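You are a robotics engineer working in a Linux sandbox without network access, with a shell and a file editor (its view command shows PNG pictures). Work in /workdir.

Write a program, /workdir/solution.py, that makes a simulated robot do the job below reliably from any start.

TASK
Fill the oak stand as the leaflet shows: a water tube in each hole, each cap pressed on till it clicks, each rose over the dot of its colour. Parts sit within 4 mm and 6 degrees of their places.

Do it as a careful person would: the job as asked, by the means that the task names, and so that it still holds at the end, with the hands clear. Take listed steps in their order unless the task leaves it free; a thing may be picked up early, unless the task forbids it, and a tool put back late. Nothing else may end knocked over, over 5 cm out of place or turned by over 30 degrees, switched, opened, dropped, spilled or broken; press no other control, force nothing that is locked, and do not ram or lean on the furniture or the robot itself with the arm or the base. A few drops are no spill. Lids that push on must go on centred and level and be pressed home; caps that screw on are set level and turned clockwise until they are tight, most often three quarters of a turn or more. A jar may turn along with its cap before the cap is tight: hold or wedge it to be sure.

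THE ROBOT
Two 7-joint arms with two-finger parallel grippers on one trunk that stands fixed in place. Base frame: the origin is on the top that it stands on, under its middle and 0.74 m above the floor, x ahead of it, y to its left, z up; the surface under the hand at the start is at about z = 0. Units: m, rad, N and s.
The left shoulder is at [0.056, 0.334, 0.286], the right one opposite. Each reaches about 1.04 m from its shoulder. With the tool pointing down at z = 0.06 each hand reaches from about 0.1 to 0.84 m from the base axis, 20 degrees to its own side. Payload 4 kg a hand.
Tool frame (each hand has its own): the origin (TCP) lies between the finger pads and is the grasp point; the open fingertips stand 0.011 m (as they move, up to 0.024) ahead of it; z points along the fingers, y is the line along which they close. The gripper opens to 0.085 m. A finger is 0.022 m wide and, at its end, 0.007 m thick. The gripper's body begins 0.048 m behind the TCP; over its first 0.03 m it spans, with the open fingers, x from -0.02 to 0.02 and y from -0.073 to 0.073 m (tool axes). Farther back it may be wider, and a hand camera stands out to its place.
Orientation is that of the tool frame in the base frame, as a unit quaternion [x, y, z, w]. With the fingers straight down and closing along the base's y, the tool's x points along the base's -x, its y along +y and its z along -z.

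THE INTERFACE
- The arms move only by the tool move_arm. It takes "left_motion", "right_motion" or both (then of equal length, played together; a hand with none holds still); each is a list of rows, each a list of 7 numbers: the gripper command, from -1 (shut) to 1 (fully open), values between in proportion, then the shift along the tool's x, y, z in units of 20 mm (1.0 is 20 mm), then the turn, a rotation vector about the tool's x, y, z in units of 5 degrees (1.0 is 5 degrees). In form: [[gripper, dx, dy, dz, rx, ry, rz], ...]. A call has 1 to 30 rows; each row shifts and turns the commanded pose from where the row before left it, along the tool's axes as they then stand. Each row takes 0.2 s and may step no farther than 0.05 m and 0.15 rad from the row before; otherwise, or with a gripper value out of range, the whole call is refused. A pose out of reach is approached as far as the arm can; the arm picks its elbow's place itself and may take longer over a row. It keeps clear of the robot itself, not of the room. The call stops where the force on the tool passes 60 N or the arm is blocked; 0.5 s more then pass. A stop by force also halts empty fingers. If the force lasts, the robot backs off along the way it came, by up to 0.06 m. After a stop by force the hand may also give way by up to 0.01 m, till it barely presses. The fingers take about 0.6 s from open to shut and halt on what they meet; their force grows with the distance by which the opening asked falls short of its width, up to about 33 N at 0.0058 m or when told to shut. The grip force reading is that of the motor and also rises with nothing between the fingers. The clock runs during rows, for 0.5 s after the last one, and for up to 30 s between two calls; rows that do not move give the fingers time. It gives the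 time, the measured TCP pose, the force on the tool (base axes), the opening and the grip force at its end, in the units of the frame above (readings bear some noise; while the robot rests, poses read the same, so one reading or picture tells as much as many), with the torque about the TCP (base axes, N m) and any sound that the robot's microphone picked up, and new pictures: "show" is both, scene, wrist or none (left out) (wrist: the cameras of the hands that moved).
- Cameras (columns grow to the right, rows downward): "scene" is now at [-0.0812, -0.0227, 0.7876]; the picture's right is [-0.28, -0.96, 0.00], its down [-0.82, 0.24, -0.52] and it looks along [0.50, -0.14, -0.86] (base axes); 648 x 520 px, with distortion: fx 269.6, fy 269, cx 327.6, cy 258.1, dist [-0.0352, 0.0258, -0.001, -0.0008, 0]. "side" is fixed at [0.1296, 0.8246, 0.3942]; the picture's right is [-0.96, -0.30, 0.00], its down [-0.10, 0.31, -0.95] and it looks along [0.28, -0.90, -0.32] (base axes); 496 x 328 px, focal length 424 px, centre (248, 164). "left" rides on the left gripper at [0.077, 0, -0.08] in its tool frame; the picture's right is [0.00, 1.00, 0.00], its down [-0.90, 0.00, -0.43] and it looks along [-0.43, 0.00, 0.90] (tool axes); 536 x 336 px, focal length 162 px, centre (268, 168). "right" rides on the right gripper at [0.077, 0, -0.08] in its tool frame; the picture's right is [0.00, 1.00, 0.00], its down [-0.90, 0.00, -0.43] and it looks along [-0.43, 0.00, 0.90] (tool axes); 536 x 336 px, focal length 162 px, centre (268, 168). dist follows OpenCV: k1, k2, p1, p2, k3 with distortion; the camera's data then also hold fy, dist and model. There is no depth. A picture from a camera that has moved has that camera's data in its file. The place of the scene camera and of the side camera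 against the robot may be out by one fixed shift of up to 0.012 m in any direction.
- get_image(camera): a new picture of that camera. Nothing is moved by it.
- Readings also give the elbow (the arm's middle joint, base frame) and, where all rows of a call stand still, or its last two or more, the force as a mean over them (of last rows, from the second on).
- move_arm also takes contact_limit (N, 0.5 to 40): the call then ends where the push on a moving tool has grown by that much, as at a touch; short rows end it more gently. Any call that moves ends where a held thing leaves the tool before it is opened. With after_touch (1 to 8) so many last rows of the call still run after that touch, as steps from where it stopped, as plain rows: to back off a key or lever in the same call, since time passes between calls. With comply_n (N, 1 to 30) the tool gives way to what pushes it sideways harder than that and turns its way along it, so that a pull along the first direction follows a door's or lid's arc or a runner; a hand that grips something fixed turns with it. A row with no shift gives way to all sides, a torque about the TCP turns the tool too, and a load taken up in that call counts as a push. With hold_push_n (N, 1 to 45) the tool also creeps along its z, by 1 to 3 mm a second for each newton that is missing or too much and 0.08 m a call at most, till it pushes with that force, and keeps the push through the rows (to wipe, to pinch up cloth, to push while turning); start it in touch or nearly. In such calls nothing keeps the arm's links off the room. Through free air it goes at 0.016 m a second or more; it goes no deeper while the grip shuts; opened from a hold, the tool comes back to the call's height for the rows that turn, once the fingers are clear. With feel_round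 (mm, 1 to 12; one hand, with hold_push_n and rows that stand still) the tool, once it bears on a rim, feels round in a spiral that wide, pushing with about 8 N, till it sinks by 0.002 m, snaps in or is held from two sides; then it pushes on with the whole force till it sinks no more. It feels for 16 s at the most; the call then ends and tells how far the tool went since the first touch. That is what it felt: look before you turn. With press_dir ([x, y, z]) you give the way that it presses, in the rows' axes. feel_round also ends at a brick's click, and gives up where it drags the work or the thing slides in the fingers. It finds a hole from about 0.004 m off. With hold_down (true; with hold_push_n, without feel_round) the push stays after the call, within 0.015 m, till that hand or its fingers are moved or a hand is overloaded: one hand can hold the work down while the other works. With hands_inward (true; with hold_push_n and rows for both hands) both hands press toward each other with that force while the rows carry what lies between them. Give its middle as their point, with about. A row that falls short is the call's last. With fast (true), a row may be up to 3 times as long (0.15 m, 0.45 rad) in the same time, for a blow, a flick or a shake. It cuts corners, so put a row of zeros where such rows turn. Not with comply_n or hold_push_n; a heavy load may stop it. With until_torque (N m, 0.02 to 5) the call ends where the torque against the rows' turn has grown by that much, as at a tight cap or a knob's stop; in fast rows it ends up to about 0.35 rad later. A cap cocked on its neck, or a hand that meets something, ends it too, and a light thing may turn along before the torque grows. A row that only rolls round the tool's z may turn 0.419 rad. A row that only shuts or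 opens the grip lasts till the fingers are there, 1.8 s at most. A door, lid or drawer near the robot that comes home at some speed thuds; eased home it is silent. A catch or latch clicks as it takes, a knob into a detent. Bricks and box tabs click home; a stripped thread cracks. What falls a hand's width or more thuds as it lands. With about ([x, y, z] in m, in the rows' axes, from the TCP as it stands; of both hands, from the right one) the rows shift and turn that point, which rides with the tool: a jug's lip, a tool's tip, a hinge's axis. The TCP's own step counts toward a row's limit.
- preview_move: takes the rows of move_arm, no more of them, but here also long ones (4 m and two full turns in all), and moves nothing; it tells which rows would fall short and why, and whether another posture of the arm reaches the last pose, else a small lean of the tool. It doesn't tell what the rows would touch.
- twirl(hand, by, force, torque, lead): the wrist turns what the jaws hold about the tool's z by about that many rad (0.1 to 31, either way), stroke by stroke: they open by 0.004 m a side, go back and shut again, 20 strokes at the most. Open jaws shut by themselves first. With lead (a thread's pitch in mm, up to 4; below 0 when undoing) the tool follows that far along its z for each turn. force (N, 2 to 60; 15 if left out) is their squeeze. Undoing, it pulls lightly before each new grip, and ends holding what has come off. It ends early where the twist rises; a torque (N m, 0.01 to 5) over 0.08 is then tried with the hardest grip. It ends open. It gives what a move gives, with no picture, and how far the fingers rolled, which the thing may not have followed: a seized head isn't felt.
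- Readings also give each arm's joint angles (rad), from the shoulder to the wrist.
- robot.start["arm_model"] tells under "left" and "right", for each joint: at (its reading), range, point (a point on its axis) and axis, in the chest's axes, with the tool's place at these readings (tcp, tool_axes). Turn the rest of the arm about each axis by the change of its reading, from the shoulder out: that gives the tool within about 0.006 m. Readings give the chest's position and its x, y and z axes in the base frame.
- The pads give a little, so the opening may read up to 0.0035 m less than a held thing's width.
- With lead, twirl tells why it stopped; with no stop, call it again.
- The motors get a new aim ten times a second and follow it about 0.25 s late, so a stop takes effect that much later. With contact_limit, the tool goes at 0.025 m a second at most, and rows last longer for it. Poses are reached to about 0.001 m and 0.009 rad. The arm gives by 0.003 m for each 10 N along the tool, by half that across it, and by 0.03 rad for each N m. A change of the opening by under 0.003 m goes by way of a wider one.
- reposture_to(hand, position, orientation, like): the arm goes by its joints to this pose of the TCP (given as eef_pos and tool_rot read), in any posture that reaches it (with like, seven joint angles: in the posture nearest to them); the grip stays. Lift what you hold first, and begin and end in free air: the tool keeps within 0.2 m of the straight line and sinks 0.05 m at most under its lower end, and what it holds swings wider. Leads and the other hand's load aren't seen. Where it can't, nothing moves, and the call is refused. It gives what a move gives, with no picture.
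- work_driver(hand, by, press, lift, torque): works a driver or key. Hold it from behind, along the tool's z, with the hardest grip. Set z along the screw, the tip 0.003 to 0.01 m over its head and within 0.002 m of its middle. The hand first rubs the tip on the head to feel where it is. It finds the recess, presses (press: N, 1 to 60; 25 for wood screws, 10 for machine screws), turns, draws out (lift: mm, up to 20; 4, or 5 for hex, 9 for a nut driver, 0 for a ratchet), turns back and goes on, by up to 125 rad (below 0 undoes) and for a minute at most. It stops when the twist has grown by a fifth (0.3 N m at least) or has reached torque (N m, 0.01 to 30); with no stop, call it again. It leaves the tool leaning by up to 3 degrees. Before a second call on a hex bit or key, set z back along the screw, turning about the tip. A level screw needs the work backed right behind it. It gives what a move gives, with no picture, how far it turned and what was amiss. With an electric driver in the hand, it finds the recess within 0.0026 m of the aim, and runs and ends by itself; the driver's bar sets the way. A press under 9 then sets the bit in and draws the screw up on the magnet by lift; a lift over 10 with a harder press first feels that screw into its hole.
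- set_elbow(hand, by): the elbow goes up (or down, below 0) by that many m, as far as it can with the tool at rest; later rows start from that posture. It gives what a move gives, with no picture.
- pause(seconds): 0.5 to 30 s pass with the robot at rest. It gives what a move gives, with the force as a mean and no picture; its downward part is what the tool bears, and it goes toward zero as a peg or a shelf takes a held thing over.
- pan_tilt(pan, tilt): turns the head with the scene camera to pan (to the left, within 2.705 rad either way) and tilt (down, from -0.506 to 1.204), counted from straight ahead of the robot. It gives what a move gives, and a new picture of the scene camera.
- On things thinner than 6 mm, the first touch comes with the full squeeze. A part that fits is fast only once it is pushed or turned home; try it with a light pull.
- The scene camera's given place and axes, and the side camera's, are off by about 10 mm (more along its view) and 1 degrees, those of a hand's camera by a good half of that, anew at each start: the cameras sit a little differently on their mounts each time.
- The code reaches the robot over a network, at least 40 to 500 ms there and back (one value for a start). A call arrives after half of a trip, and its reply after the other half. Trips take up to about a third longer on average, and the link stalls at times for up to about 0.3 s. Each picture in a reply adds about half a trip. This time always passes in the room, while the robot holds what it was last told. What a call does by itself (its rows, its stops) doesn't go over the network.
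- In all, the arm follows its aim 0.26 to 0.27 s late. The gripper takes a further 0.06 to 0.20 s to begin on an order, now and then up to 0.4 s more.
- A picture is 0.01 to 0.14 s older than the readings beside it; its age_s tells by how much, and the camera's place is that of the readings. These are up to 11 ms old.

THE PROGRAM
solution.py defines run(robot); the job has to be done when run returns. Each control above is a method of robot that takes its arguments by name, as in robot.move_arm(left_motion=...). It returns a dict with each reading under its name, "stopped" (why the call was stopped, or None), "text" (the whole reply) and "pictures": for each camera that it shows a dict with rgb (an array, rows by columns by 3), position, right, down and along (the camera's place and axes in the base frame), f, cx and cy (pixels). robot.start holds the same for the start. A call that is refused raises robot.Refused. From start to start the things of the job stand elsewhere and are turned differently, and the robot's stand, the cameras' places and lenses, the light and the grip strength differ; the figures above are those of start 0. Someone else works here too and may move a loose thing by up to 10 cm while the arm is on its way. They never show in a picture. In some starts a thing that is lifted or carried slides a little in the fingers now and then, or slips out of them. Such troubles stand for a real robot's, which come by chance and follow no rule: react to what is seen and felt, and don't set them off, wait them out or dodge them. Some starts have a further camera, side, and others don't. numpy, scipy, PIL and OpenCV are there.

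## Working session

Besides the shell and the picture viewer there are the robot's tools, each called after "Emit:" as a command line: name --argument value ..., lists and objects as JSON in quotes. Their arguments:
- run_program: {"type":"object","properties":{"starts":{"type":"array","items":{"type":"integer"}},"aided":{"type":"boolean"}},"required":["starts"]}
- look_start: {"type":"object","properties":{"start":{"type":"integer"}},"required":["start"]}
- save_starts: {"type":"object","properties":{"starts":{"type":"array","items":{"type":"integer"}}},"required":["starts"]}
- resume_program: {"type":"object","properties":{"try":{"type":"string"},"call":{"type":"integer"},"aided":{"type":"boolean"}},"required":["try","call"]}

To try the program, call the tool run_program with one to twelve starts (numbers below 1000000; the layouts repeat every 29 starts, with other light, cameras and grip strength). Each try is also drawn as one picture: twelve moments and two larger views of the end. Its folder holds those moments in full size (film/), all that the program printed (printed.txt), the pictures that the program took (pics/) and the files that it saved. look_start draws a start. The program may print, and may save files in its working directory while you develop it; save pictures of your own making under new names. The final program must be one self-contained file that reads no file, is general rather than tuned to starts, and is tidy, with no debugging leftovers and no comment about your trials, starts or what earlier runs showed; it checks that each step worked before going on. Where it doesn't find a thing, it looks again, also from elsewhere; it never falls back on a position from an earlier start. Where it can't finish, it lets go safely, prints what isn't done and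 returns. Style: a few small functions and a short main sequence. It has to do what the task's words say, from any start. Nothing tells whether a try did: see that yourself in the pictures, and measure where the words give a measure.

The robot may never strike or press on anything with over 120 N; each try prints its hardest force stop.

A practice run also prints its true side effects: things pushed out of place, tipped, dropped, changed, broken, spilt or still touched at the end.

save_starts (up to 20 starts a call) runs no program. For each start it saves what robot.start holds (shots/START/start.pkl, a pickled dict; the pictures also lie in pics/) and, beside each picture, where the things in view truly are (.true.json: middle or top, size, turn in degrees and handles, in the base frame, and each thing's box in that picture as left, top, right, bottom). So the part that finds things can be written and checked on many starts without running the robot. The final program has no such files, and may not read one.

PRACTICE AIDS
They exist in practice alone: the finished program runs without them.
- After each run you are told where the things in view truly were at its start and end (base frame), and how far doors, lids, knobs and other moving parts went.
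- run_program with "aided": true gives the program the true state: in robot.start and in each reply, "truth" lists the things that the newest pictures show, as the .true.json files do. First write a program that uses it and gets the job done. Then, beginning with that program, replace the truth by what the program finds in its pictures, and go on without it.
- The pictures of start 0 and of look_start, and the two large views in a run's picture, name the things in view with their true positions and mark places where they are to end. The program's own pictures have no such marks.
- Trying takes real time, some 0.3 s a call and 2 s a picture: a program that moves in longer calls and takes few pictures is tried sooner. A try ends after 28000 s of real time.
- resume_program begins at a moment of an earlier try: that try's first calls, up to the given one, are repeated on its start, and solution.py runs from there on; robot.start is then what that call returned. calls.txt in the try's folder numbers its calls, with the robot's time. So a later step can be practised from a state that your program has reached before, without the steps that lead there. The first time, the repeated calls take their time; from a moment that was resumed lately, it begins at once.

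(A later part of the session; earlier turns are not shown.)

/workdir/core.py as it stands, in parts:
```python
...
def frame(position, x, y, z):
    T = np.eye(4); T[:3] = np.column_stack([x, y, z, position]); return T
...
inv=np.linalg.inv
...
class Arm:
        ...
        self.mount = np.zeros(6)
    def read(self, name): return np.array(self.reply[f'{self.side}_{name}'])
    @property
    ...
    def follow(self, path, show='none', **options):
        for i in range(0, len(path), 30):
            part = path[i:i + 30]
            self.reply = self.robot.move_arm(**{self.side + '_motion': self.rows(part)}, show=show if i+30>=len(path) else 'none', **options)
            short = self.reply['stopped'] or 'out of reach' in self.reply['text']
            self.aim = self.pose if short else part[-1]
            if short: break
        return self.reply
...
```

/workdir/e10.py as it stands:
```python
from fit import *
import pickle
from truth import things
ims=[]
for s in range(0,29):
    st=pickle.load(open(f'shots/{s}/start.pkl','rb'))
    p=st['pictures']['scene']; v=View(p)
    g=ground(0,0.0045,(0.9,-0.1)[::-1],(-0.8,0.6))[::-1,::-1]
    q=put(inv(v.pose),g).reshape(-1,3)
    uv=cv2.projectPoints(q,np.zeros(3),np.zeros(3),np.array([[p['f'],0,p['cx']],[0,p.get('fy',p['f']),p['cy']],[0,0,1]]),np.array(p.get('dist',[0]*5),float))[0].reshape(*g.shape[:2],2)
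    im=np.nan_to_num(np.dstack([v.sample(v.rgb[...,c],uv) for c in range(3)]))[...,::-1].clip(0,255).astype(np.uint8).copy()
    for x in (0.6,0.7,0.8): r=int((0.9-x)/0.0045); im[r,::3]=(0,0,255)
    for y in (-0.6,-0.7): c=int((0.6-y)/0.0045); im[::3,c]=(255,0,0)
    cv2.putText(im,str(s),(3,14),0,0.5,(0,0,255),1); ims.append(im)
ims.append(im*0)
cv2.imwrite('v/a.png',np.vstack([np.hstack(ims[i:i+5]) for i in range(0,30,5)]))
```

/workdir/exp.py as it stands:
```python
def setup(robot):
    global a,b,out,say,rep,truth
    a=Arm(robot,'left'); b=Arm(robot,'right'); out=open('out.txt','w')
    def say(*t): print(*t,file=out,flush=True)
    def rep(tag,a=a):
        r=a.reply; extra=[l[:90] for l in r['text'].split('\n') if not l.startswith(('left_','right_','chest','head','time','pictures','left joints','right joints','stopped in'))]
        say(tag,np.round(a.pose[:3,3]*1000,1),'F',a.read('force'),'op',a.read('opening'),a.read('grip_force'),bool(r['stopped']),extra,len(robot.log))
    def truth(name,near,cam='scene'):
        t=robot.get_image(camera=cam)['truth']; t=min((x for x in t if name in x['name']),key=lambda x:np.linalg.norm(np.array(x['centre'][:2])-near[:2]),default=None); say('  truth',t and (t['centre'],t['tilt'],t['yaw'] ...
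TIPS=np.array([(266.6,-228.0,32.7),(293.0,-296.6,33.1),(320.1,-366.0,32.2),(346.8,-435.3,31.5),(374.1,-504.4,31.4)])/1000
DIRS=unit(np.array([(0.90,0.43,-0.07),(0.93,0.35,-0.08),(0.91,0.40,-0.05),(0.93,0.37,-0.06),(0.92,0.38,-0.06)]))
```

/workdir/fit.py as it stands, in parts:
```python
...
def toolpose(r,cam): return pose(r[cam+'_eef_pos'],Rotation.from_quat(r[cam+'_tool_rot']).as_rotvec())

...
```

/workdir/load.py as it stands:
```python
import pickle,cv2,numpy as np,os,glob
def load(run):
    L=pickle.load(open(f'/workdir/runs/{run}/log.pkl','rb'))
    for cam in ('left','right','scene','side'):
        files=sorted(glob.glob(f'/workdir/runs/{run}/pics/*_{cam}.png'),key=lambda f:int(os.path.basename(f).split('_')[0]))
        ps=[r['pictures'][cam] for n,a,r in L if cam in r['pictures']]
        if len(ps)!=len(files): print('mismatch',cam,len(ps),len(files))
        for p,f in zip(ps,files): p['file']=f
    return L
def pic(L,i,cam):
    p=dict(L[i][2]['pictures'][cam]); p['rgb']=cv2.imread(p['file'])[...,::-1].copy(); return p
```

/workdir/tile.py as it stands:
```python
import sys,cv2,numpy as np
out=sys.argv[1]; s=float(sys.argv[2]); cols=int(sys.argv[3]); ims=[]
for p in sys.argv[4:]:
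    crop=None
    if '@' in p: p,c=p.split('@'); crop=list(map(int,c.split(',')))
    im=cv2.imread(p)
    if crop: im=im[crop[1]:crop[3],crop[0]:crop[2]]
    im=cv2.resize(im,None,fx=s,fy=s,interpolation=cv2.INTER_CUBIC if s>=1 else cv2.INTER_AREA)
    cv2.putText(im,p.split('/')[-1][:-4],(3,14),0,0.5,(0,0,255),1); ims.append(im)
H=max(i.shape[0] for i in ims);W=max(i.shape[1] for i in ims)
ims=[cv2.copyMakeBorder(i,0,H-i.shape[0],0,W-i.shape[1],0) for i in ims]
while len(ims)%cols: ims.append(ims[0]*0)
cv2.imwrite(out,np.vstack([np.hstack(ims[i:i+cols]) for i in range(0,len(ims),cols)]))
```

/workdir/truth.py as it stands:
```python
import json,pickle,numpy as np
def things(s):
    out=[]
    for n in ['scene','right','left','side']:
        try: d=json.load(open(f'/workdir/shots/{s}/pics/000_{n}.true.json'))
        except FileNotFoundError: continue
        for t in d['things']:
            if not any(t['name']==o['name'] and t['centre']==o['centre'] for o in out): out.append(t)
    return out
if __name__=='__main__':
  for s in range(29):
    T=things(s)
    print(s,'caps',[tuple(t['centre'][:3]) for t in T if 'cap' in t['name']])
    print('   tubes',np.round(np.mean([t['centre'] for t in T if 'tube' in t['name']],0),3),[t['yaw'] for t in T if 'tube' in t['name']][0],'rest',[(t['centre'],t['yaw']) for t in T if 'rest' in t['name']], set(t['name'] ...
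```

View /workdir/v/a.png

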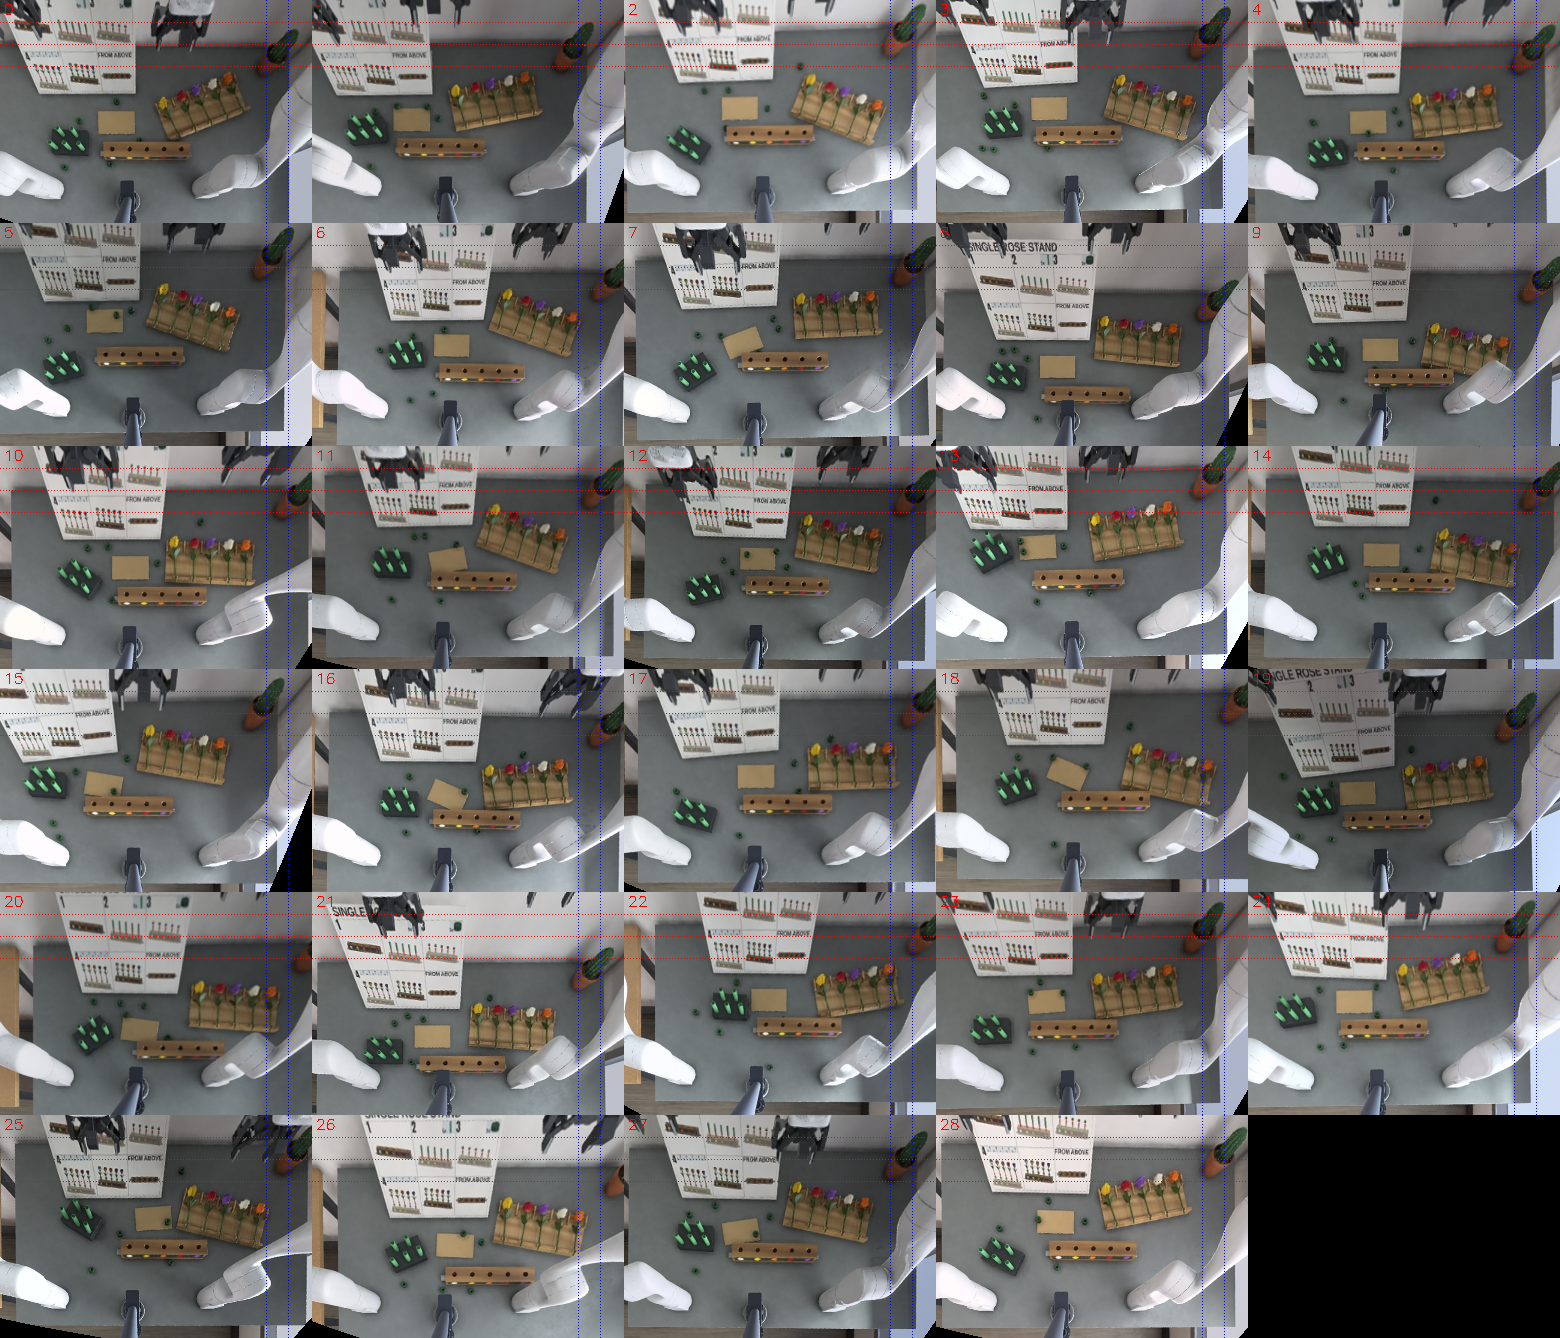

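```bash
cd /workdir; python - <<'E'
import pickle,numpy as np
from fit import *
from truth import things
np.set_printoptions(precision=4,suppress=True,linewidth=170)
for s in range(0,29,3):
    st=pickle.load(open(f'shots/{s}/start.pkl','rb'))
    out=[]
    for c in ('left','right'):
        p=st['pictures'][c]; G=frame(p['position'],p['right'],p['down'],p['along']); E=inv(toolpose(st,c))@G
        out+= [p['f'],p['cx'],p['cy'],p.get('dist'),E[:3,3],E[:3,2]]
    print(s,*out,st['pictures']['scene']['f'])
print(list(st.keys()))
for j in st['arm_model']['right']['joints'] if isinstance(st['arm_model']['right'],dict) and 'joints' in st['arm_model']['right'] else [st['arm_model']['right']]: print(j)
print([t for t in things(8) if t['name']=='leaflet'],[t for t in things(24) if 'block' in t['name']])
E
ls runs/007_start0/pics | grep png | tr '\n' ' '
```

```text
0 161.6 268.0 168.0 None [ 0.0774  0.0004 -0.0803] [-0.4295  0.0018  0.9031] 161.6 268.0 168.0 None [ 0.0762  0.0005 -0.08  ] [-0.4306  0.0015  0.9025] 269.6
3 161.6 268.0 168.0 None [ 0.077  -0.0006 -0.0802] [-0.4294 -0.0006  0.9032] 161.6 268.0 168.0 None [ 0.0779  0.0003 -0.0798] [-0.4299 -0.0006  0.9028] 316.5
6 161.6 268.0 168.0 None [ 0.0767 -0.0008 -0.08  ] [-0.4302 -0.001   0.9027] 161.6 268.0 168.0 None [ 0.078   0.0003 -0.08  ] [-0.4294 -0.0008  0.9031] 334.1
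9 161.6 268.0 168.0 None [ 0.0766  0.0007 -0.0803] [-0.4307  0.0013  0.9024] 161.6 268.0 168.0 None [ 0.0764 -0.001  -0.0796] [-0.4314  0.0016  0.9022] 335.2
12 161.6 268.0 168.0 None [ 0.0766  0.     -0.0802] [-0.431   0.      0.9023] 161.6 268.0 168.0 None [ 0.0771 -0.0009 -0.0796] [-0.4318  0.0004  0.902 ] 261.5
15 161.6 268.0 168.0 None [ 0.0771  0.0006 -0.0803] [-0.4316  0.      0.9021] 161.6 268.0 168.0 None [ 0.0761 -0.0001 -0.0799] [-0.4312  0.0003  0.9022] 339.8
18 161.6 268.0 168.0 None [ 0.0764 -0.001  -0.0803] [-0.4304 -0.0009  0.9026] 161.6 268.0 168.0 None [ 0.0783 -0.     -0.08  ] [-0.43   -0.0018  0.9029] 334.7
21 161.6 268.0 168.0 None [ 0.0762 -0.0003 -0.0803] [-0.4302 -0.0003  0.9027] 161.6 268.0 168.0 None [ 0.0777 -0.0006 -0.0797] [-0.4309  0.0007  0.9024] 271.1
24 161.6 268.0 168.0 None [ 0.0766  0.0009 -0.0804] [-0.4302 -0.0008  0.9028] 161.6 268.0 168.0 None [ 0.0764 -0.001  -0.0798] [-0.4307  0.0004  0.9025] 285.7
27 161.6 268.0 168.0 None [ 0.0769  0.0009 -0.0804] [-0.4291  0.0008  0.9032] 161.6 268.0 168.0 None [ 0.0756 -0.0002 -0.0796] [-0.4293  0.001   0.9032] 305.4
['stopped', 'text', 'time', 'left_eef_pos', 'left_tool_rot', 'left_force', 'left_torque', 'left_opening', 'left_grip_force', 'left_joint angles', 'left_elbow', 'right_eef_pos', 'right_tool_rot', 'right_force', 'right_torque', 'right_opening', 'right_grip_force', 'right_joint angles', 'right_elbow', 'chest position', 'chest axes', 'head pan, tilt', 'pictures', 'arm_model']
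{'at': [0.10961, 0.40666, -0.56374, 1.56504, 0.22567, 1.23534, 2.43089], 'range': [[-3.05433, 3.05433], [-2.19911, 2.19911], [-3.05433, 3.05433], [0.03491, 2.53073], [-3.05433, 3.05433], [-2.04204, 2.04204], [-3.05433, 3.05433]], 'point': [[0.06, -0.33, -0.1283], [0.0606, -0.3353, 0.0], [0.144, -0.3326, 0.1933], [0.223, -0.3185, 0.3878], [0.3685, -0.185, 0.3206], [0.4441, -0.1196, 0.2857], [0.444, -0.1194, 0.1183]], 'axis': [[0.0, 0.0, 1.0], [-0.1093, 0.994, 0.0], [-0.3932, -0.0432, -0.9184], [-0.5802, 0.7866, 0.2114], [-0.7155, -0.6162, 0.3291], [-0.6526, 0.7577, 0.0001], [-0.0001, -0.0002, 1.0]], 'slides': [False, False, False, False, False, False, False], 'tcp': [0.444, -0.1194, -0.0238], 'tool_axes': [[-1.0, -0.0003, -0.0001], [-0.0003, 1.0, 0.0002], [0.0001, 0.0002, -1.0]]}
[{'name': 'leaflet', 'centre': [0.467, 0.116, 0.133], 'size': [0.42, 0.193, 0.265], 'yaw': -90.0, 'tilt': 0, 'foot_top_z': [0.0, 0.265], 'box': [163, 116, 353, 243]}] [{'name': 'tube block', 'centre': [0.347, 0.349, 0.015], 'size': [0.15, 0.1, 0.03], 'yaw': -81.0, 'tilt': 0, 'foot_top_z': [0.0, 0.03], 'box': [152, 228, 211, 275]}]
000_left.png 000_right.png 000_scene.png 000_side.png 009_left.png 019_left.png 024_scene.png 031_left.png 038_left.png 043_scene.png 050_left.png 057_left.png 062_scene.png 069_left.png 080_left.png 085_scene.png 092_left.png 102_left.png 107_scene.png 112_left.png 116_left.png 121_left.png 128_scene.png 129_left.png 133_left.png 138_left.png 148_left.png 155_scene.png 156_left.png 162_left.png 166_left.png 173_left.png 180_scene.png 181_left.png 185_left.png 190_left.png 198_left.png 205_scene.png 206_left.png 
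```

```bash
cd /workdir; cd runs/007_start0/pics; python ../../../tile.py ../../../v/a.png 1 3 009_left.png 019_left.png 038_left.png 112_left.png 116_left.png 121_left.png 129_left.png 133_left.png 138_left.png
```

```text
(no output)
```

View /workdir/v/a.png

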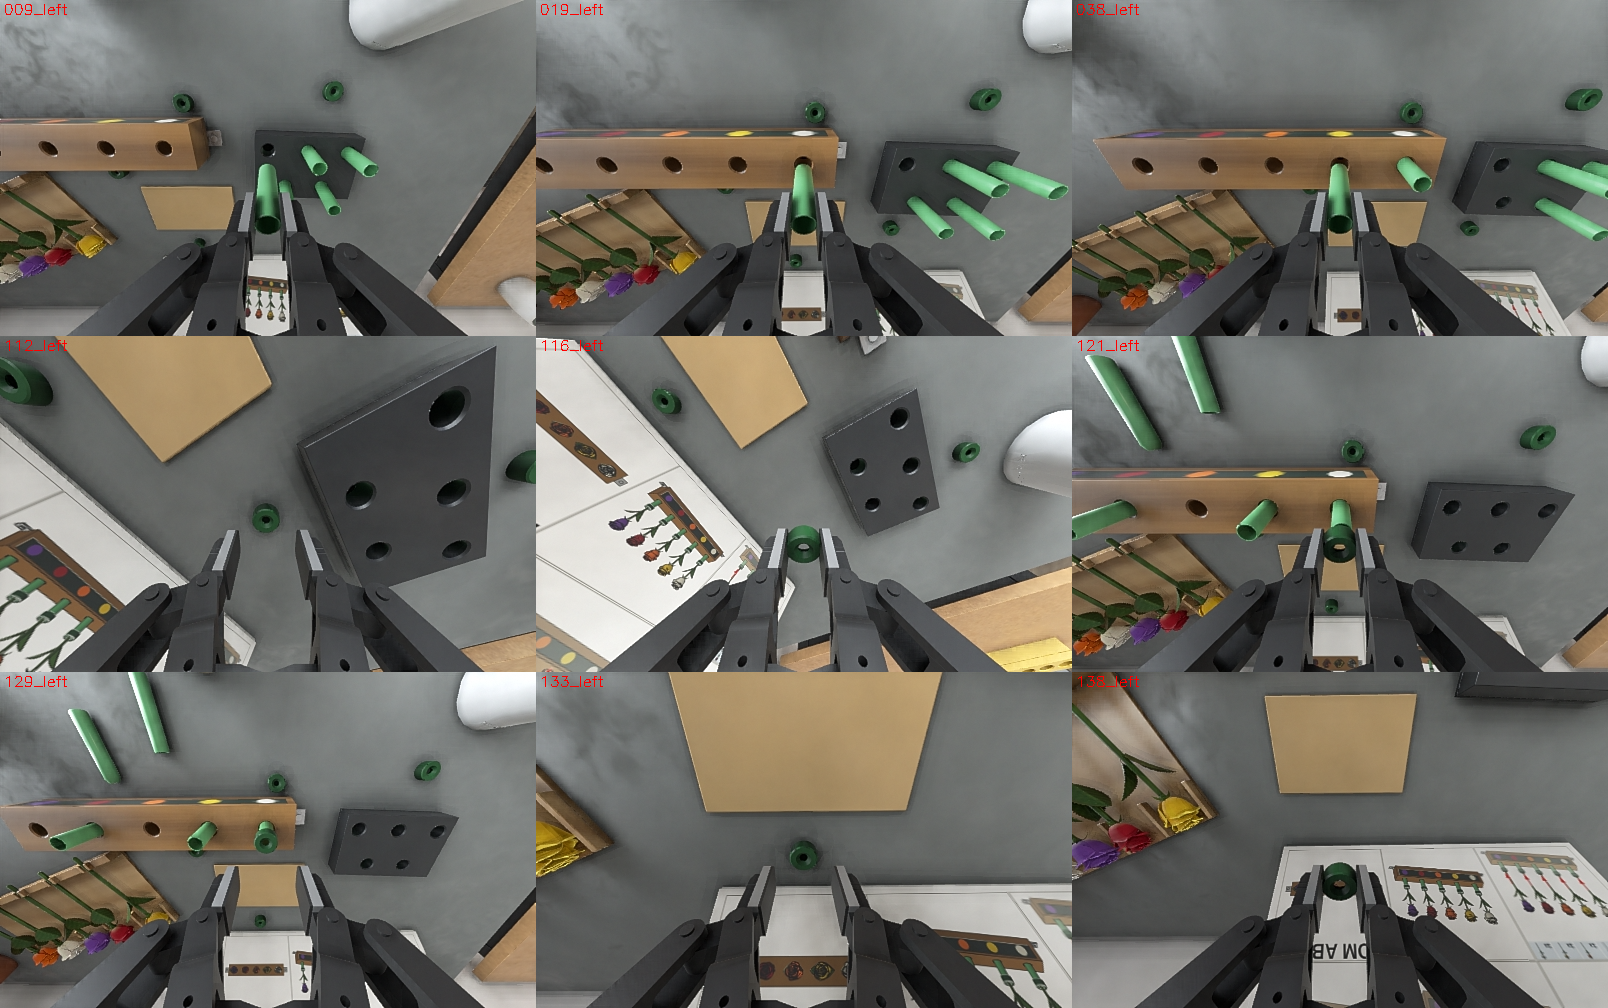

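```bash
cd /workdir; mkdir -p old; mv e[1-9].py e10.py base.py exp.py body.py mont.py up.py old/; cp core.py fit.py old/; cat > p1.py <<'E'
"""Fill the rose stand: a water tube in each hole, a cap on each tube, each rose over the dot of its colour."""
from collections import namedtuple
from itertools import product

import cv2
import numpy as np
from scipy import ndimage
from scipy.optimize import least_squares, linear_sum_assignment
from scipy.spatial.transform import Rotation

X, Y, Z = np.eye(3)
STAND, PITCH = np.array([0.06, 0.36, 0.052]), 0.072


class Setback(Exception):
    """A step did not work out."""


# ---------------------------------------------------------------- geometry

inv, norm = np.linalg.inv, np.linalg.norm


def unit(v):
    return v / norm(v, axis=-1, keepdims=True)


def pose(position=(0, 0, 0), turn=(0, 0, 0)):
    T = np.eye(4)
    T[:3, :3], T[:3, 3] = Rotation.from_rotvec(turn).as_matrix(), position
    return T


def turn_of(T):
    return Rotation.from_matrix(T[:3, :3]).as_rotvec()


def put(T, points):
    return np.asarray(points) @ T[:3, :3].T + T[:3, 3]


def heading(degrees):
    return np.array([np.cos(np.radians(degrees)), np.sin(np.radians(degrees)), 0])


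def axis_pose(foot, axis):
    """A frame with z along the axis and y level."""
    return pose(foot, Z * np.arctan2(axis[1], axis[0])) @ pose(turn=Y * np.arccos(np.clip(axis[2], -1, 1)))


def hand_pose(position, yaw=0., tilt=0.):
    """Fingers down, camera towards the robot at yaw 0; a positive tilt points the fingers to the camera's side."""
    return pose(position, Z * np.radians(yaw)) @ pose(turn=Y * np.radians(180 + tilt))


def swing_and_roll(A, B):
    swing = Rotation.align_vectors([B[:3, 2]], [A[:3, 2]])[0].as_rotvec()
    return swing, turn_of(inv(pose(turn=swing) @ A) @ B)[2]


def between(A, B, step=0.04, long_way=False):
    """Poses along the straight line from A to B, rolling the short or the long way round."""
    swing, roll = swing_and_roll(A, B)
    roll -= long_way * np.copysign(2 * np.pi, roll)
    shift = B[:3, 3] - A[:3, 3]
    count = int(max(norm(shift) / step, np.hypot(norm(swing), roll) / 0.14)) + 1
    return [pose(A[:3, 3] + shift * s, swing * s) @ pose(-A[:3, 3]) @ A @ pose(turn=Z * roll * s)
            for s in np.arange(1, count + 1) / count]


def corners(size):
    return np.array(list(product((-0.5, 0.5), repeat=3))) * size


def lathe(profile):
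    return np.array([radius * heading(a) + height * Z for radius, height in profile for a in range(0, 360, 10)])


def box_depth(boxes, points):
    """Distance from each point to the nearest of the boxes (pose, size); below zero inside."""
    out = np.full(np.shape(points)[:-1], np.inf)
    for T, size in boxes:
        beyond = abs(put(inv(T), points)) - np.divide(size, 2)
        out = np.minimum(out, norm(np.maximum(beyond, 0), axis=-1) + np.minimum(beyond.max(-1), 0))
    return out


# ---------------------------------------------------------------- pictures

class Camera:
    """A camera's place on its carrier, the correction found for it and its colour cast."""

    def __init__(self, picture, carrier=np.eye(4)):
        axes = np.column_stack([picture['right'], picture['down'], picture['along']])
        self.given = inv(carrier) @ pose(picture['position'], Rotation.from_matrix(axes).as_rotvec())
        self.error = np.zeros(6)
        flat = picture['rgb'].reshape(-1, 3).astype(float)
        grey = flat[(flat.min(1) > 50) & (flat.max(1) < 220) & (np.ptp(flat, axis=1) < 0.22 * flat.max(1))]
        self.tint = np.median(grey / grey.mean(1, keepdims=True), axis=0)

    @property
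    def mount(self):
        return self.given @ pose(self.error[:3], self.error[3:])


class View:
    """One picture, with the colour channels that set the things off."""

    def __init__(self, picture, camera, carrier=np.eye(4)):
        self.camera, self.carrier = camera, carrier
        self.f, self.centre = picture['f'], np.array([picture['cx'], picture['cy']]) - 0.5
        self.rgb = (picture['rgb'] / camera.tint).astype(np.float32)
        r, g, b = self.rgb.transpose(2, 0, 1)
        self.light, self.green, self.wood = (r + g + b) / 3, g - (r + b) / 2, r - b

    @property
    def pose(self):
        return self.carrier @ self.camera.mount

    def depth(self, points):
        return put(inv(self.pose), points)[..., 2]

    def project(self, points):
        p = put(inv(self.pose), points)
        return p[..., :2] / np.maximum(p[..., 2:], 1e-4) * self.f + self.centre

    def at(self, channel, points):
        return sample(channel, self.project(points))


def sample(channel, pixels):
    return ndimage.map_coordinates(channel, np.moveaxis(pixels[..., ::-1], -1, 0), order=1, cval=np.nan)


def outline(view, points):
    """Weights that mix a convex body's points into points along its outline, and the outward normals there."""
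    pixels = view.project(points)
    order = cv2.convexHull(pixels.astype(np.float32), returnPoints=False)[:, 0]
    order = np.append(order, order[0])
    sides = np.diff(pixels[order], axis=0)
    run = np.append(0, np.cumsum(norm(sides, axis=1)))
    spots = np.linspace(0, run[-1], int(np.clip(run[-1] / 1.5, 24, 500)), endpoint=False) + 1e-3
    k = np.searchsorted(run, spots) - 1
    share = (spots - run[k]) / (run[k + 1] - run[k])
    mix, rows = np.zeros((len(k), len(points))), np.arange(len(k))
    mix[rows, order[k]], mix[rows, order[k + 1]] = 1 - share, share
    return mix, unit(sides[k][:, ::-1] * [1, -1])


def edges(channel, pixels, normals, reach):
    """Where the channel falls most steeply along each normal, and by how much."""
    t = np.arange(-reach - 1.5, reach + 1.51, 0.25)
    along = normals[:, ::-1] * [1, -1]
    profile = np.mean([sample(channel, (pixels + s * along)[:, None] + t[:, None] * normals[:, None])
                       for s in (-1, 0, 1)], axis=0)
    fall, t = np.nan_to_num(profile[:, :-8] - profile[:, 8:]), t[4:-4]
    k = (fall * (1 - 0.3 * (t / reach) ** 2))[:, 2:-2].argmax(1) + 2
    peak = fall[np.arange(len(k)), k]
    weight = np.clip(fall - peak[:, None] / 2, 0, None) * (abs(t - t[k][:, None]) <= 2) + 1e-9
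    shift = weight @ t / weight.sum(1)
    return pixels + shift[:, None] * normals, peak * (abs(shift) < reach) * np.isfinite(profile).all(1)


def fit(shape, start, views, slack, shown, channel='green', reaches=(5, 3, 2, 2), contrast=5, cameras=()):
    """The pose near start at which a convex shape's outline follows the edges in the views.

    slack is how far it may shift and turn in its own axes, shown the span of its z that can be seen. The errors of
    the cameras listed are found along with it. Also gives for each view the share of the outline that was met.
    """
    slack = np.concatenate([slack, [0.5], *[[0.007] * 3 + [0.012] * 3 for _ in cameras]])
    free, change = slack > 0, np.zeros(len(slack))

    def placed(x):
        change[free] = x * slack[free]
        for camera, error in zip(cameras, change[7:].reshape(-1, 6)):
            camera.error = error.copy()
        return start @ pose(change[:3], change[3:6])

    def misses(x):
        T = placed(x)
        return [((view.project(put(T, points)) - found) * normals).sum(1) + change[6]
                for view, points, normals, found, _ in seen]

    x = np.zeros(free.sum())
    for reach in reaches:
        T, seen = placed(x), []
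        for view in views:
            mix, normals = outline(view, put(T, shape))
            points = mix @ shape
            found, fall = edges(getattr(view, channel), view.project(put(T, points)), normals, reach)
            wanted = (points[:, 2] > shown[0]) & (points[:, 2] < shown[1])
            good = wanted & (fall > contrast) & (view.depth(put(T, shape)).min() > 0.01)
            seen.append((view, points[good], normals[good], found[good], max(wanted.sum(), 1)))
        x = least_squares(lambda x: np.concatenate(misses(x) + [x / 2]), x, loss='cauchy', f_scale=reach / 5,
                          max_nfev=12).x
    return placed(x), np.array([np.sum(abs(miss) < 1) / item[-1] for miss, item in zip(misses(x), seen)])


def ground(z, step):
    x, y = np.meshgrid(np.arange(-0.05, 0.8, step), np.arange(-0.7, 0.65, step), indexing='ij')
    return np.dstack([x, y, np.full_like(x, z)])


def spot_stand(view, near=None):
    """The top of the stand, from its row of five dark holes in wood, and how well that fits."""
    step = 0.002
    grid = ground(STAND[2], step)
    light = np.log(view.at(view.light, grid) + 10)
    wood = view.at(view.wood / (view.light + 10), grid) > 0.1
    radius = np.hypot(*np.mgrid[-12:13, -12:13]) * step
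    disc, ring = radius < 0.007, (radius > 0.014) & (radius < 0.022)

    def mean(image, kernel):
        return cv2.filter2D(np.nan_to_num(image.astype(float)), -1, kernel / kernel.sum())

    holes = np.clip(mean(light, ring) - mean(light, disc), 0, 0.8) * (mean(wood, ring) > 0.9)
    holes = cv2.dilate(holes, np.ones((3, 3))) + 0.3 * holes
    allowed = True if near is None else norm(grid - near[:3, 3], axis=-1) < PITCH / 2
    yaws = np.arange(-30, 31)
    totals = np.array([allowed * sum(np.roll(holes, np.rint(k * PITCH / step * heading(yaw + 90)[:2]).astype(int), (0, 1))
                                     for k in range(-2, 3)) for yaw in yaws])
    k, i, j = np.unravel_index(totals.argmax(), totals.shape)
    return pose(grid[i, j], Z * np.radians(yaws[k])), totals.max()


# ---------------------------------------------------------------- arms

class Arm:
    """One arm: its readings, its room to move and its moves."""

    def __init__(self, cell, side):
        self.cell, self.side, self.sign = cell, side, 1 if side == 'left' else -1
        self.opening, self.load = 0.085, np.zeros((0, 4))
        self.camera = Camera(cell.reply['pictures'][side], self.pose)
        self.shoulder = np.add(cell.reply['chest position'], cell.reply['arm_model'][side]['point'][1])

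    def read(self, name):
        return self.cell.reply[f'{self.side}_{name}']

    @property
    def pose(self):
        return pose(self.read('eef_pos'), Rotation.from_quat(self.read('tool_rot')).as_rotvec())

    @property
    def other(self):
        return self.cell.right if self.side == 'left' else self.cell.left

    def rows(self, path):
        steps = [inv(A) @ B for A, B in zip([self.pose] + path, path)]
        return [[self.opening / 0.0425 - 1, *(S[:3, 3] / 0.02).tolist(), *(np.degrees(turn_of(S)) / 5).tolist()]
                for S in steps]

    def follow(self, path, **options):
        """Plays the path; False if it ended early."""
        rows = self.rows(path)
        for i in range(0, len(rows), 30):
            self.cell.reply = reply = self.cell.robot.move_arm(**{self.side + '_motion': rows[i:i + 30]}, **options)
            if reply['stopped'] or 'out of reach' in reply['text']:
                return False
        return True

    def shift(self, by, step=0.02, **options):
        return self.follow(between(self.pose, pose(by) @ self.pose, step), **options)

    def set_opening(self, width):
        self.opening = float(width)
        self.follow([self.pose] * 2)

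    def look(self):
        self.follow([self.pose], show='wrist')
        return View(self.cell.reply['pictures'][self.side], self.camera, self.pose)

    def spheres(self, opening):
        """The hand, its camera and the wrist as spheres (x, y, z, radius) in the tool frame."""
        w, tip = opening / 2, 0.024 - 0.013 * (opening / 0.085) ** 2
        finger = [(x, w + 0.004, tip - z, 0.005) for x in (-0.007, 0.007) for z in (0.005, 0.018)]
        finger += [(0, w + 0.009, tip - 0.034, 0.013), (0, w / 2 + 0.025, -0.04, 0.02), (0, 0.04, -0.068, 0.025)]
        trunk = [(0, 0, -z, 0.045) for z in (0.11, 0.15, 0.19, 0.23, 0.27, 0.32)]
        trunk += [(0.077, 0, -0.085, 0.022), (0.055, 0, -0.11, 0.025), (-0.055, 0, -0.17, 0.035)]
        return np.vstack([finger, np.multiply(finger, [1, -1, 1, 1]), trunk])

    def clearance(self, poses, spheres=None):
        """For each pose, the gap between the hand with its load and everything known."""
        spheres = np.vstack([self.spheres(self.opening), self.load]) if spheres is None else spheres
        boxes = self.cell.boxes() + [(self.other.pose @ pose([0.015, 0, -0.17]), (0.17, 0.14, 0.38))]
        return (box_depth(boxes, np.array([put(T, spheres[:, :3]) for T in poses])) - spheres[:, 3]).min(1)

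    def comfort(self, poses):
        """For each pose, how far the wrist is inside the shell that it can reach."""
        span = norm(np.array([put(T, -0.31 * Z) for T in poses]) - self.shoulder, axis=1)
        return np.minimum(span - 0.25, 0.72 - span)

    def can_follow(self, path):
        every = (len(path) - 1) // 30 + 1
        try:
            reply = self.cell.robot.preview_move(**{self.side + '_motion': self.rows(path[::-every][::-1])})
        except self.cell.robot.Refused:
            return False
        return 'every row is in reach' in reply['text']

    def route(self, goal, then=()):
        """The lowest free path up, across and down to the goal from which the poses in then can be reached."""
        start, previews = self.pose, 0
        margin = min(0.012, *self.clearance([start, goal]) - 0.002)
        onward = [T for A, B in zip([goal, *then], then) for T in between(A, B)]
        lowest = max(start[2, 3], goal[2, 3])
        for height, long_way in product([lowest] + [h for h in (0.15, 0.22, 0.3, 0.38) if h > lowest + 0.02], (0, 1)):
            A, B = (pose(Z * (height - T[2, 3])) @ T for T in (start, goal))
            path = between(start, A) + between(A, B, long_way=long_way) + between(B, goal)
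            if previews < 4 and self.comfort(path).min() > -0.03 and self.clearance(path).min() > margin:
                previews += 1
                if self.can_follow(path + onward):
                    return path

    def visit(self, goals, gap=0.01):
        """Goes to the first of the goals that is clear and can be reached."""
        fit_goals = (self.comfort(goals) > 0) & (self.clearance(goals) > gap)
        for k in np.flatnonzero(fit_goals)[:8]:
            path = self.route(goals[k])
            if path:
                return self.follow(path)
        return False

    def park(self):
        self.visit([hand_pose([x, self.sign * y, 0.32], -self.sign * -45) for x, y in ((0.3, 0.46), (0.33, 0.4))])


# ---------------------------------------------------------------- the workplace

class Cell:
    """The robot and what is known about the things in front of it."""

    def __init__(self, robot):
        self.robot, self.reply = robot, robot.start
        self.arms = self.left, self.right = Arm(self, 'left'), Arm(self, 'right')
        picture = robot.start['pictures']['scene']
        self.stand, _ = spot_stand(View(picture, Camera(picture)))
        self.loose = {}

    def boxes(self):
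        fixed = [(pose(-Z / 2), (4, 4, 1)), (self.stand @ pose(-Z * STAND[2] / 2), STAND), (pose(Z / 2), (0.09, 0.08, 1))]
        fixed += [(pose(arm.shoulder * [1, 1, 0.5]), (0.085, 0.085, 0.4)) for arm in self.arms]
        return fixed + list(self.loose.values())


def survey(cell):
    """Pictures of the whole table from both hands."""
    views = []
    for arm in cell.arms:
        spots = [(0.03, 0.1, 0.24, 25), (0.22, 0.2, 0.3, 0), (0.08, 0.42, 0.24, 25)]
        for ahead, aside, height, tilt in spots:
            goals = [hand_pose([cell.stand[0, 3] + ahead + more, arm.sign * aside, height], 0, tilt) for more in (0, 0.04, 0.08)]
            if arm.visit(goals):
                views.append(arm.look())
        arm.park()
    return views


def calibrate(cell):
    """Finds the stand and both hand cameras' errors from views all round its top."""
    views = []
    for arm in cell.arms:
        for yaw, height, back, tilts in ((0, 0.22, 0.02, (15, 25)), (0, 0.13, -0.01, (0, 15, 30)), (90, 0.13, 0, (0, -15, 15)),
                                  (180, 0.21, 0.02, (0, -15)), (180, 0.12, -0.02, (0, -15)), (270, 0.13, 0, (0, -15, 15))):
            yaw *= arm.sign
            if arm.visit([hand_pose(put(cell.stand, Y * arm.sign * aside) * [1, 1, 0] + Z * height + back * heading(yaw), yaw, tilt)
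                          for tilt in tilts for aside in (0.07, 0, -0.07)]):
                views.append(arm.look())
        arm.park()
    return views
E
cat > body.py <<'E'
def run(robot):
    cell = Cell(robot)
    cell.right.park()
    calibrate(cell)
    survey(cell)
E
cat > dev.py <<'E'


class Logged:
    def __init__(self, robot):
        self.robot, self.start, self.Refused, self.log = robot, robot.start, robot.Refused, []
        self.keep('start', {}, robot.start)
    def keep(self, name, args, reply):
        r = dict(reply)
        r['pictures'] = {c: {k: v for k, v in p.items() if k != 'rgb'} for c, p in reply.get('pictures', {}).items()}
        self.log.append((name, args, r))
    def __getattr__(self, name):
        def call(**args):
            reply = getattr(self.robot, name)(**args)
            self.keep(name, args, reply)
            return reply
        return call

_run = run
def run(robot):
    import pickle
    global LOG
    LOG = logged = Logged(robot)
    try:
        _run(logged)
    finally:
        pickle.dump(logged.log, open('log.pkl', 'wb'))
E
cat p1.py body.py dev.py > solution.py; python -c "
import solution"; python - <<'E'
from load import *
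L=load('005_start0'); print([ (n,list(r.keys())) for n,a,r in L if n=='preview_move'][:1]); print(L[0][2]['arm_model']['left']['point'][:2])
E
```

```text
[('preview_move', ['stopped', 'text', 'every row is in reach', 'truth', 'pictures'])]
[[0.06, 0.33, -0.1283], [0.056, 0.3336, 0.0]]
```

Emit:
run_program --starts '[8,14,19,26]' --aided true

```text
start 8: the program ran to its end; ended at 97 s after 74 calls; force stops 0; side effects: none; picture: runs/019_start8/film.png
truly, at the start (base frame, m): water tube middle [0.175, 0.329, 0.045], turned -96.0 degrees; single rose middle [0.343, -0.382, 0.027], turned -95.0 degrees; water tube middle [0.169, 0.274, 0.045], turned -96.0 degrees; single rose middle [0.364, -0.157, 0.026], turned -88.0 degrees; water tube middle [0.164, 0.218, 0.045], turned -96.0 degrees; single rose middle [0.336, -0.456, 0.027], turned -94.0 degrees; water tube middle [0.228, 0.296, 0.045], turned -96.0 degrees; single rose middle [0.357, -0.237, 0.027], turned -97.0 degrees; water tube middle [0.222, 0.24, 0.045], turned -96.0 degrees; single rose middle [0.35, -0.309, 0.029], turned -92.0 degrees; pierced cap middle [0.012, 0.138, 0.007], turned 14.0 degrees; pierced cap middle [0.324, 0.245, 0.007], turned 130.0 degrees; pierced cap middle [0.284, 0.186, 0.007], turned -14.0 degrees; pierced cap middle [0.063, 0.401, 0.007], turned -88.0 degrees; pierced cap middle [0.317, 0.299, 0.007], turned -24.0 degrees; leaflet middle [0.467, 0.116, 0.133], turned -90.0 degrees
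truly, at the end (base frame, m): water tube middle [0.175, 0.329, 0.045], turned -96.0 degrees; single rose middle [0.343, -0.382, 0.027], turned -95.0 degrees; water tube middle [0.169, 0.274, 0.045], turned -96.0 degrees; single rose middle [0.364, -0.157, 0.026], turned -88.0 degrees; water tube middle [0.164, 0.218, 0.045], turned -96.0 degrees; single rose middle [0.336, -0.456, 0.027], turned -94.0 degrees; water tube middle [0.228, 0.296, 0.045], turned -96.0 degrees; single rose middle [0.357, -0.237, 0.027], turned -97.0 degrees; water tube middle [0.222, 0.24, 0.045], turned -96.0 degrees; single rose middle [0.35, -0.309, 0.029], turned -92.0 degrees; pierced cap middle [0.012, 0.138, 0.007], turned 14.0 degrees; pierced cap middle [0.324, 0.245, 0.007], turned 130.0 degrees; pierced cap middle [0.284, 0.186, 0.007], turned -14.0 degrees; pierced cap middle [0.063, 0.401, 0.007], turned -88.0 degrees; pierced cap middle [0.317, 0.299, 0.007], turned -24.0 degrees; stem rest middle [0.357, -0.31, 0.018], turned -95.0 degrees

start 14: the program ran to its end; ended at 91 s after 64 calls; force stops 0; side effects: none; picture: runs/019_start14/film.png
truly, at the start (base frame, m): water tube middle [0.311, 0.277, 0.045], turned -71.0 degrees; single rose middle [0.36, -0.487, 0.027], turned -100.0 degrees; water tube middle [0.329, 0.224, 0.045], turned -71.0 degrees; single rose middle [0.401, -0.264, 0.026], turned -94.0 degrees; water tube middle [0.347, 0.171, 0.045], turned -71.0 degrees; single rose middle [0.346, -0.56, 0.027], turned -99.0 degrees; water tube middle [0.373, 0.268, 0.045], turned -71.0 degrees; single rose middle [0.387, -0.343, 0.027], turned -102.0 degrees; water tube middle [0.391, 0.215, 0.045], turned -71.0 degrees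; single rose middle [0.374, -0.414, 0.029], turned -97.0 degrees; pierced cap middle [0.428, -0.171, 0.007], turned 28.0 degrees; pierced cap middle [0.213, 0.083, 0.007], turned -96.0 degrees; pierced cap middle [0.648, -0.241, 0.007], turned -126.0 degrees; pierced cap middle [0.268, 0.115, 0.007], turned -109.0 degrees; pierced cap middle [0.334, -0.11, 0.007], turned -149.0 degrees; leaflet middle [0.623, 0.09, 0.133], turned -89.0 degrees
truly, at the end (base frame, m): water tube middle [0.311, 0.277, 0.045], turned -71.0 degrees; single rose middle [0.36, -0.487, 0.027], turned -100.0 degrees; water tube middle [0.329, 0.224, 0.045], turned -71.0 degrees; single rose middle [0.401, -0.264, 0.026], turned -94.0 degrees; water tube middle [0.347, 0.171, 0.045], turned -71.0 degrees; single rose middle [0.346, -0.56, 0.027], turned -99.0 degrees; water tube middle [0.373, 0.268, 0.045], turned -71.0 degrees; single rose middle [0.387, -0.343, 0.027], turned -102.0 degrees; water tube middle [0.391, 0.215, 0.045], turned -71.0 degrees; single rose middle [0.374, -0.414, 0.029], turned -97.0 degrees; pierced cap middle [0.428, -0.171, 0.007], turned 28.0 degrees; pierced cap middle [0.213, 0.083, 0.007], turned -96.0 degrees; pierced cap middle [0.648, -0.241, 0.007], turned -126.0 degrees; pierced cap middle [0.268, 0.115, 0.007], turned -109.0 degrees; pierced cap middle [0.334, -0.11, 0.007], turned -149.0 degrees; stem rest middle [0.38, -0.416, 0.018], turned -101.0 degrees

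start 19: the program ran to its end; ended at 105 s after 119 calls; force stops 0; side effects: none; picture: runs/019_start19/film.png
truly, at the start (base frame, m): water tube middle [0.269, 0.332, 0.045], turned -84.0 degrees; single rose middle [0.378, -0.373, 0.027], turned -84.0 degrees; water tube middle [0.274, 0.277, 0.045], turned -84.0 degrees; single rose middle [0.353, -0.148, 0.026], turned -77.0 degrees; water tube middle [0.28, 0.221, 0.045], turned -84.0 degrees; single rose middle [0.385, -0.447, 0.027], turned -82.0 degrees; water tube middle [0.327, 0.31, 0.045], turned -84.0 degrees; single rose middle [0.362, -0.228, 0.027], turned -85.0 degrees; water tube middle [0.333, 0.255, 0.045], turned -84.0 degrees; single rose middle [0.37, -0.3, 0.029], turned -80.0 degrees; pierced cap middle [0.434, 0.431, 0.007], turned 118.0 degrees; pierced cap middle [0.161, 0.366, 0.007], turned 47.0 degrees; pierced cap middle [0.144, 0.22, 0.007], turned -143.0 degrees; pierced cap middle [0.535, -0.148, 0.007], turned -121.0 degrees; pierced cap middle [0.392, 0.213, 0.007], turned 113.0 degrees; leaflet middle [0.541, 0.148, 0.133], turned -84.0 degrees
truly, at the end (base frame, m): water tube middle [0.269, 0.332, 0.045], turned -84.0 degrees; single rose middle [0.378, -0.373, 0.027], turned -84.0 degrees; water tube middle [0.274, 0.277, 0.045], turned -84.0 degrees; single rose middle [0.353, -0.148, 0.026], turned -77.0 degrees; water tube middle [0.28, 0.221, 0.045], turned -84.0 degrees; single rose middle [0.385, -0.447, 0.027], turned -82.0 degrees; water tube middle [0.327, 0.31, 0.045], turned -84.0 degrees; single rose middle [0.362, -0.228, 0.027], turned -85.0 degrees; water tube middle [0.333, 0.255, 0.045], turned -84.0 degrees; single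 rose middle [0.37, -0.3, 0.029], turned -80.0 degrees; pierced cap middle [0.434, 0.431, 0.007], turned 118.0 degrees; pierced cap middle [0.161, 0.366, 0.007], turned 47.0 degrees; pierced cap middle [0.144, 0.22, 0.007], turned -143.0 degrees; pierced cap middle [0.535, -0.148, 0.007], turned -121.0 degrees; pierced cap middle [0.392, 0.213, 0.007], turned 113.0 degrees; tube block middle [0.302, 0.28, 0.015], turned -84.0 degrees

start 26: the program ran to its end; ended at 104 s after 64 calls; force stops 0; side effects: none; picture: runs/019_start26/film.png
truly, at the start (base frame, m): water tube middle [0.213, 0.206, 0.045], turned -67.0 degrees; single rose middle [0.351, -0.473, 0.027], turned -100.0 degrees; water tube middle [0.235, 0.155, 0.045], turned -67.0 degrees; single rose middle [0.391, -0.25, 0.026], turned -93.0 degrees; water tube middle [0.257, 0.104, 0.045], turned -67.0 degrees; single rose middle [0.337, -0.546, 0.027], turned -99.0 degrees; water tube middle [0.275, 0.203, 0.045], turned -67.0 degrees; single rose middle [0.377, -0.329, 0.027], turned -102.0 degrees; water tube middle [0.298, 0.152, 0.045], turned -67.0 degrees; single rose middle [0.364, -0.4, 0.029], turned -97.0 degrees; pierced cap middle [0.135, 0.181, 0.007], turned -151.0 degrees; pierced cap middle [0.351, -0.075, 0.011], turned 35.0 degrees; pierced cap middle [0.105, -0.109, 0.007], turned 146.0 degrees; pierced cap middle [0.113, 0.013, 0.007], turned 115.0 degrees; pierced cap middle [0.316, -0.153, 0.007], turned 80.0 degrees; leaflet middle [0.519, 0.03, 0.133], turned -90.0 degrees
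truly, at the end (base frame, m): water tube middle [0.213, 0.206, 0.045], turned -67.0 degrees; single rose middle [0.351, -0.473, 0.027], turned -100.0 degrees; water tube middle [0.235, 0.155, 0.045], turned -67.0 degrees; single rose middle [0.391, -0.25, 0.026], turned -93.0 degrees; water tube middle [0.257, 0.104, 0.045], turned -67.0 degrees; single rose middle [0.337, -0.546, 0.027], turned -99.0 degrees; water tube middle [0.275, 0.203, 0.045], turned -67.0 degrees; single rose middle [0.377, -0.329, 0.027], turned -102.0 degrees; water tube middle [0.298, 0.152, 0.045], turned -67.0 degrees; single rose middle [0.364, -0.4, 0.029], turned -97.0 degrees; pierced cap middle [0.135, 0.181, 0.007], turned -151.0 degrees; pierced cap middle [0.351, -0.075, 0.011], turned 35.0 degrees; pierced cap middle [0.105, -0.109, 0.007], turned 146.0 degrees; pierced cap middle [0.113, 0.013, 0.007], turned 115.0 degrees; pierced cap middle [0.316, -0.153, 0.007], turned 80.0 degrees; stem rest middle [0.37, -0.402, 0.018], turned -100.0 degrees
```

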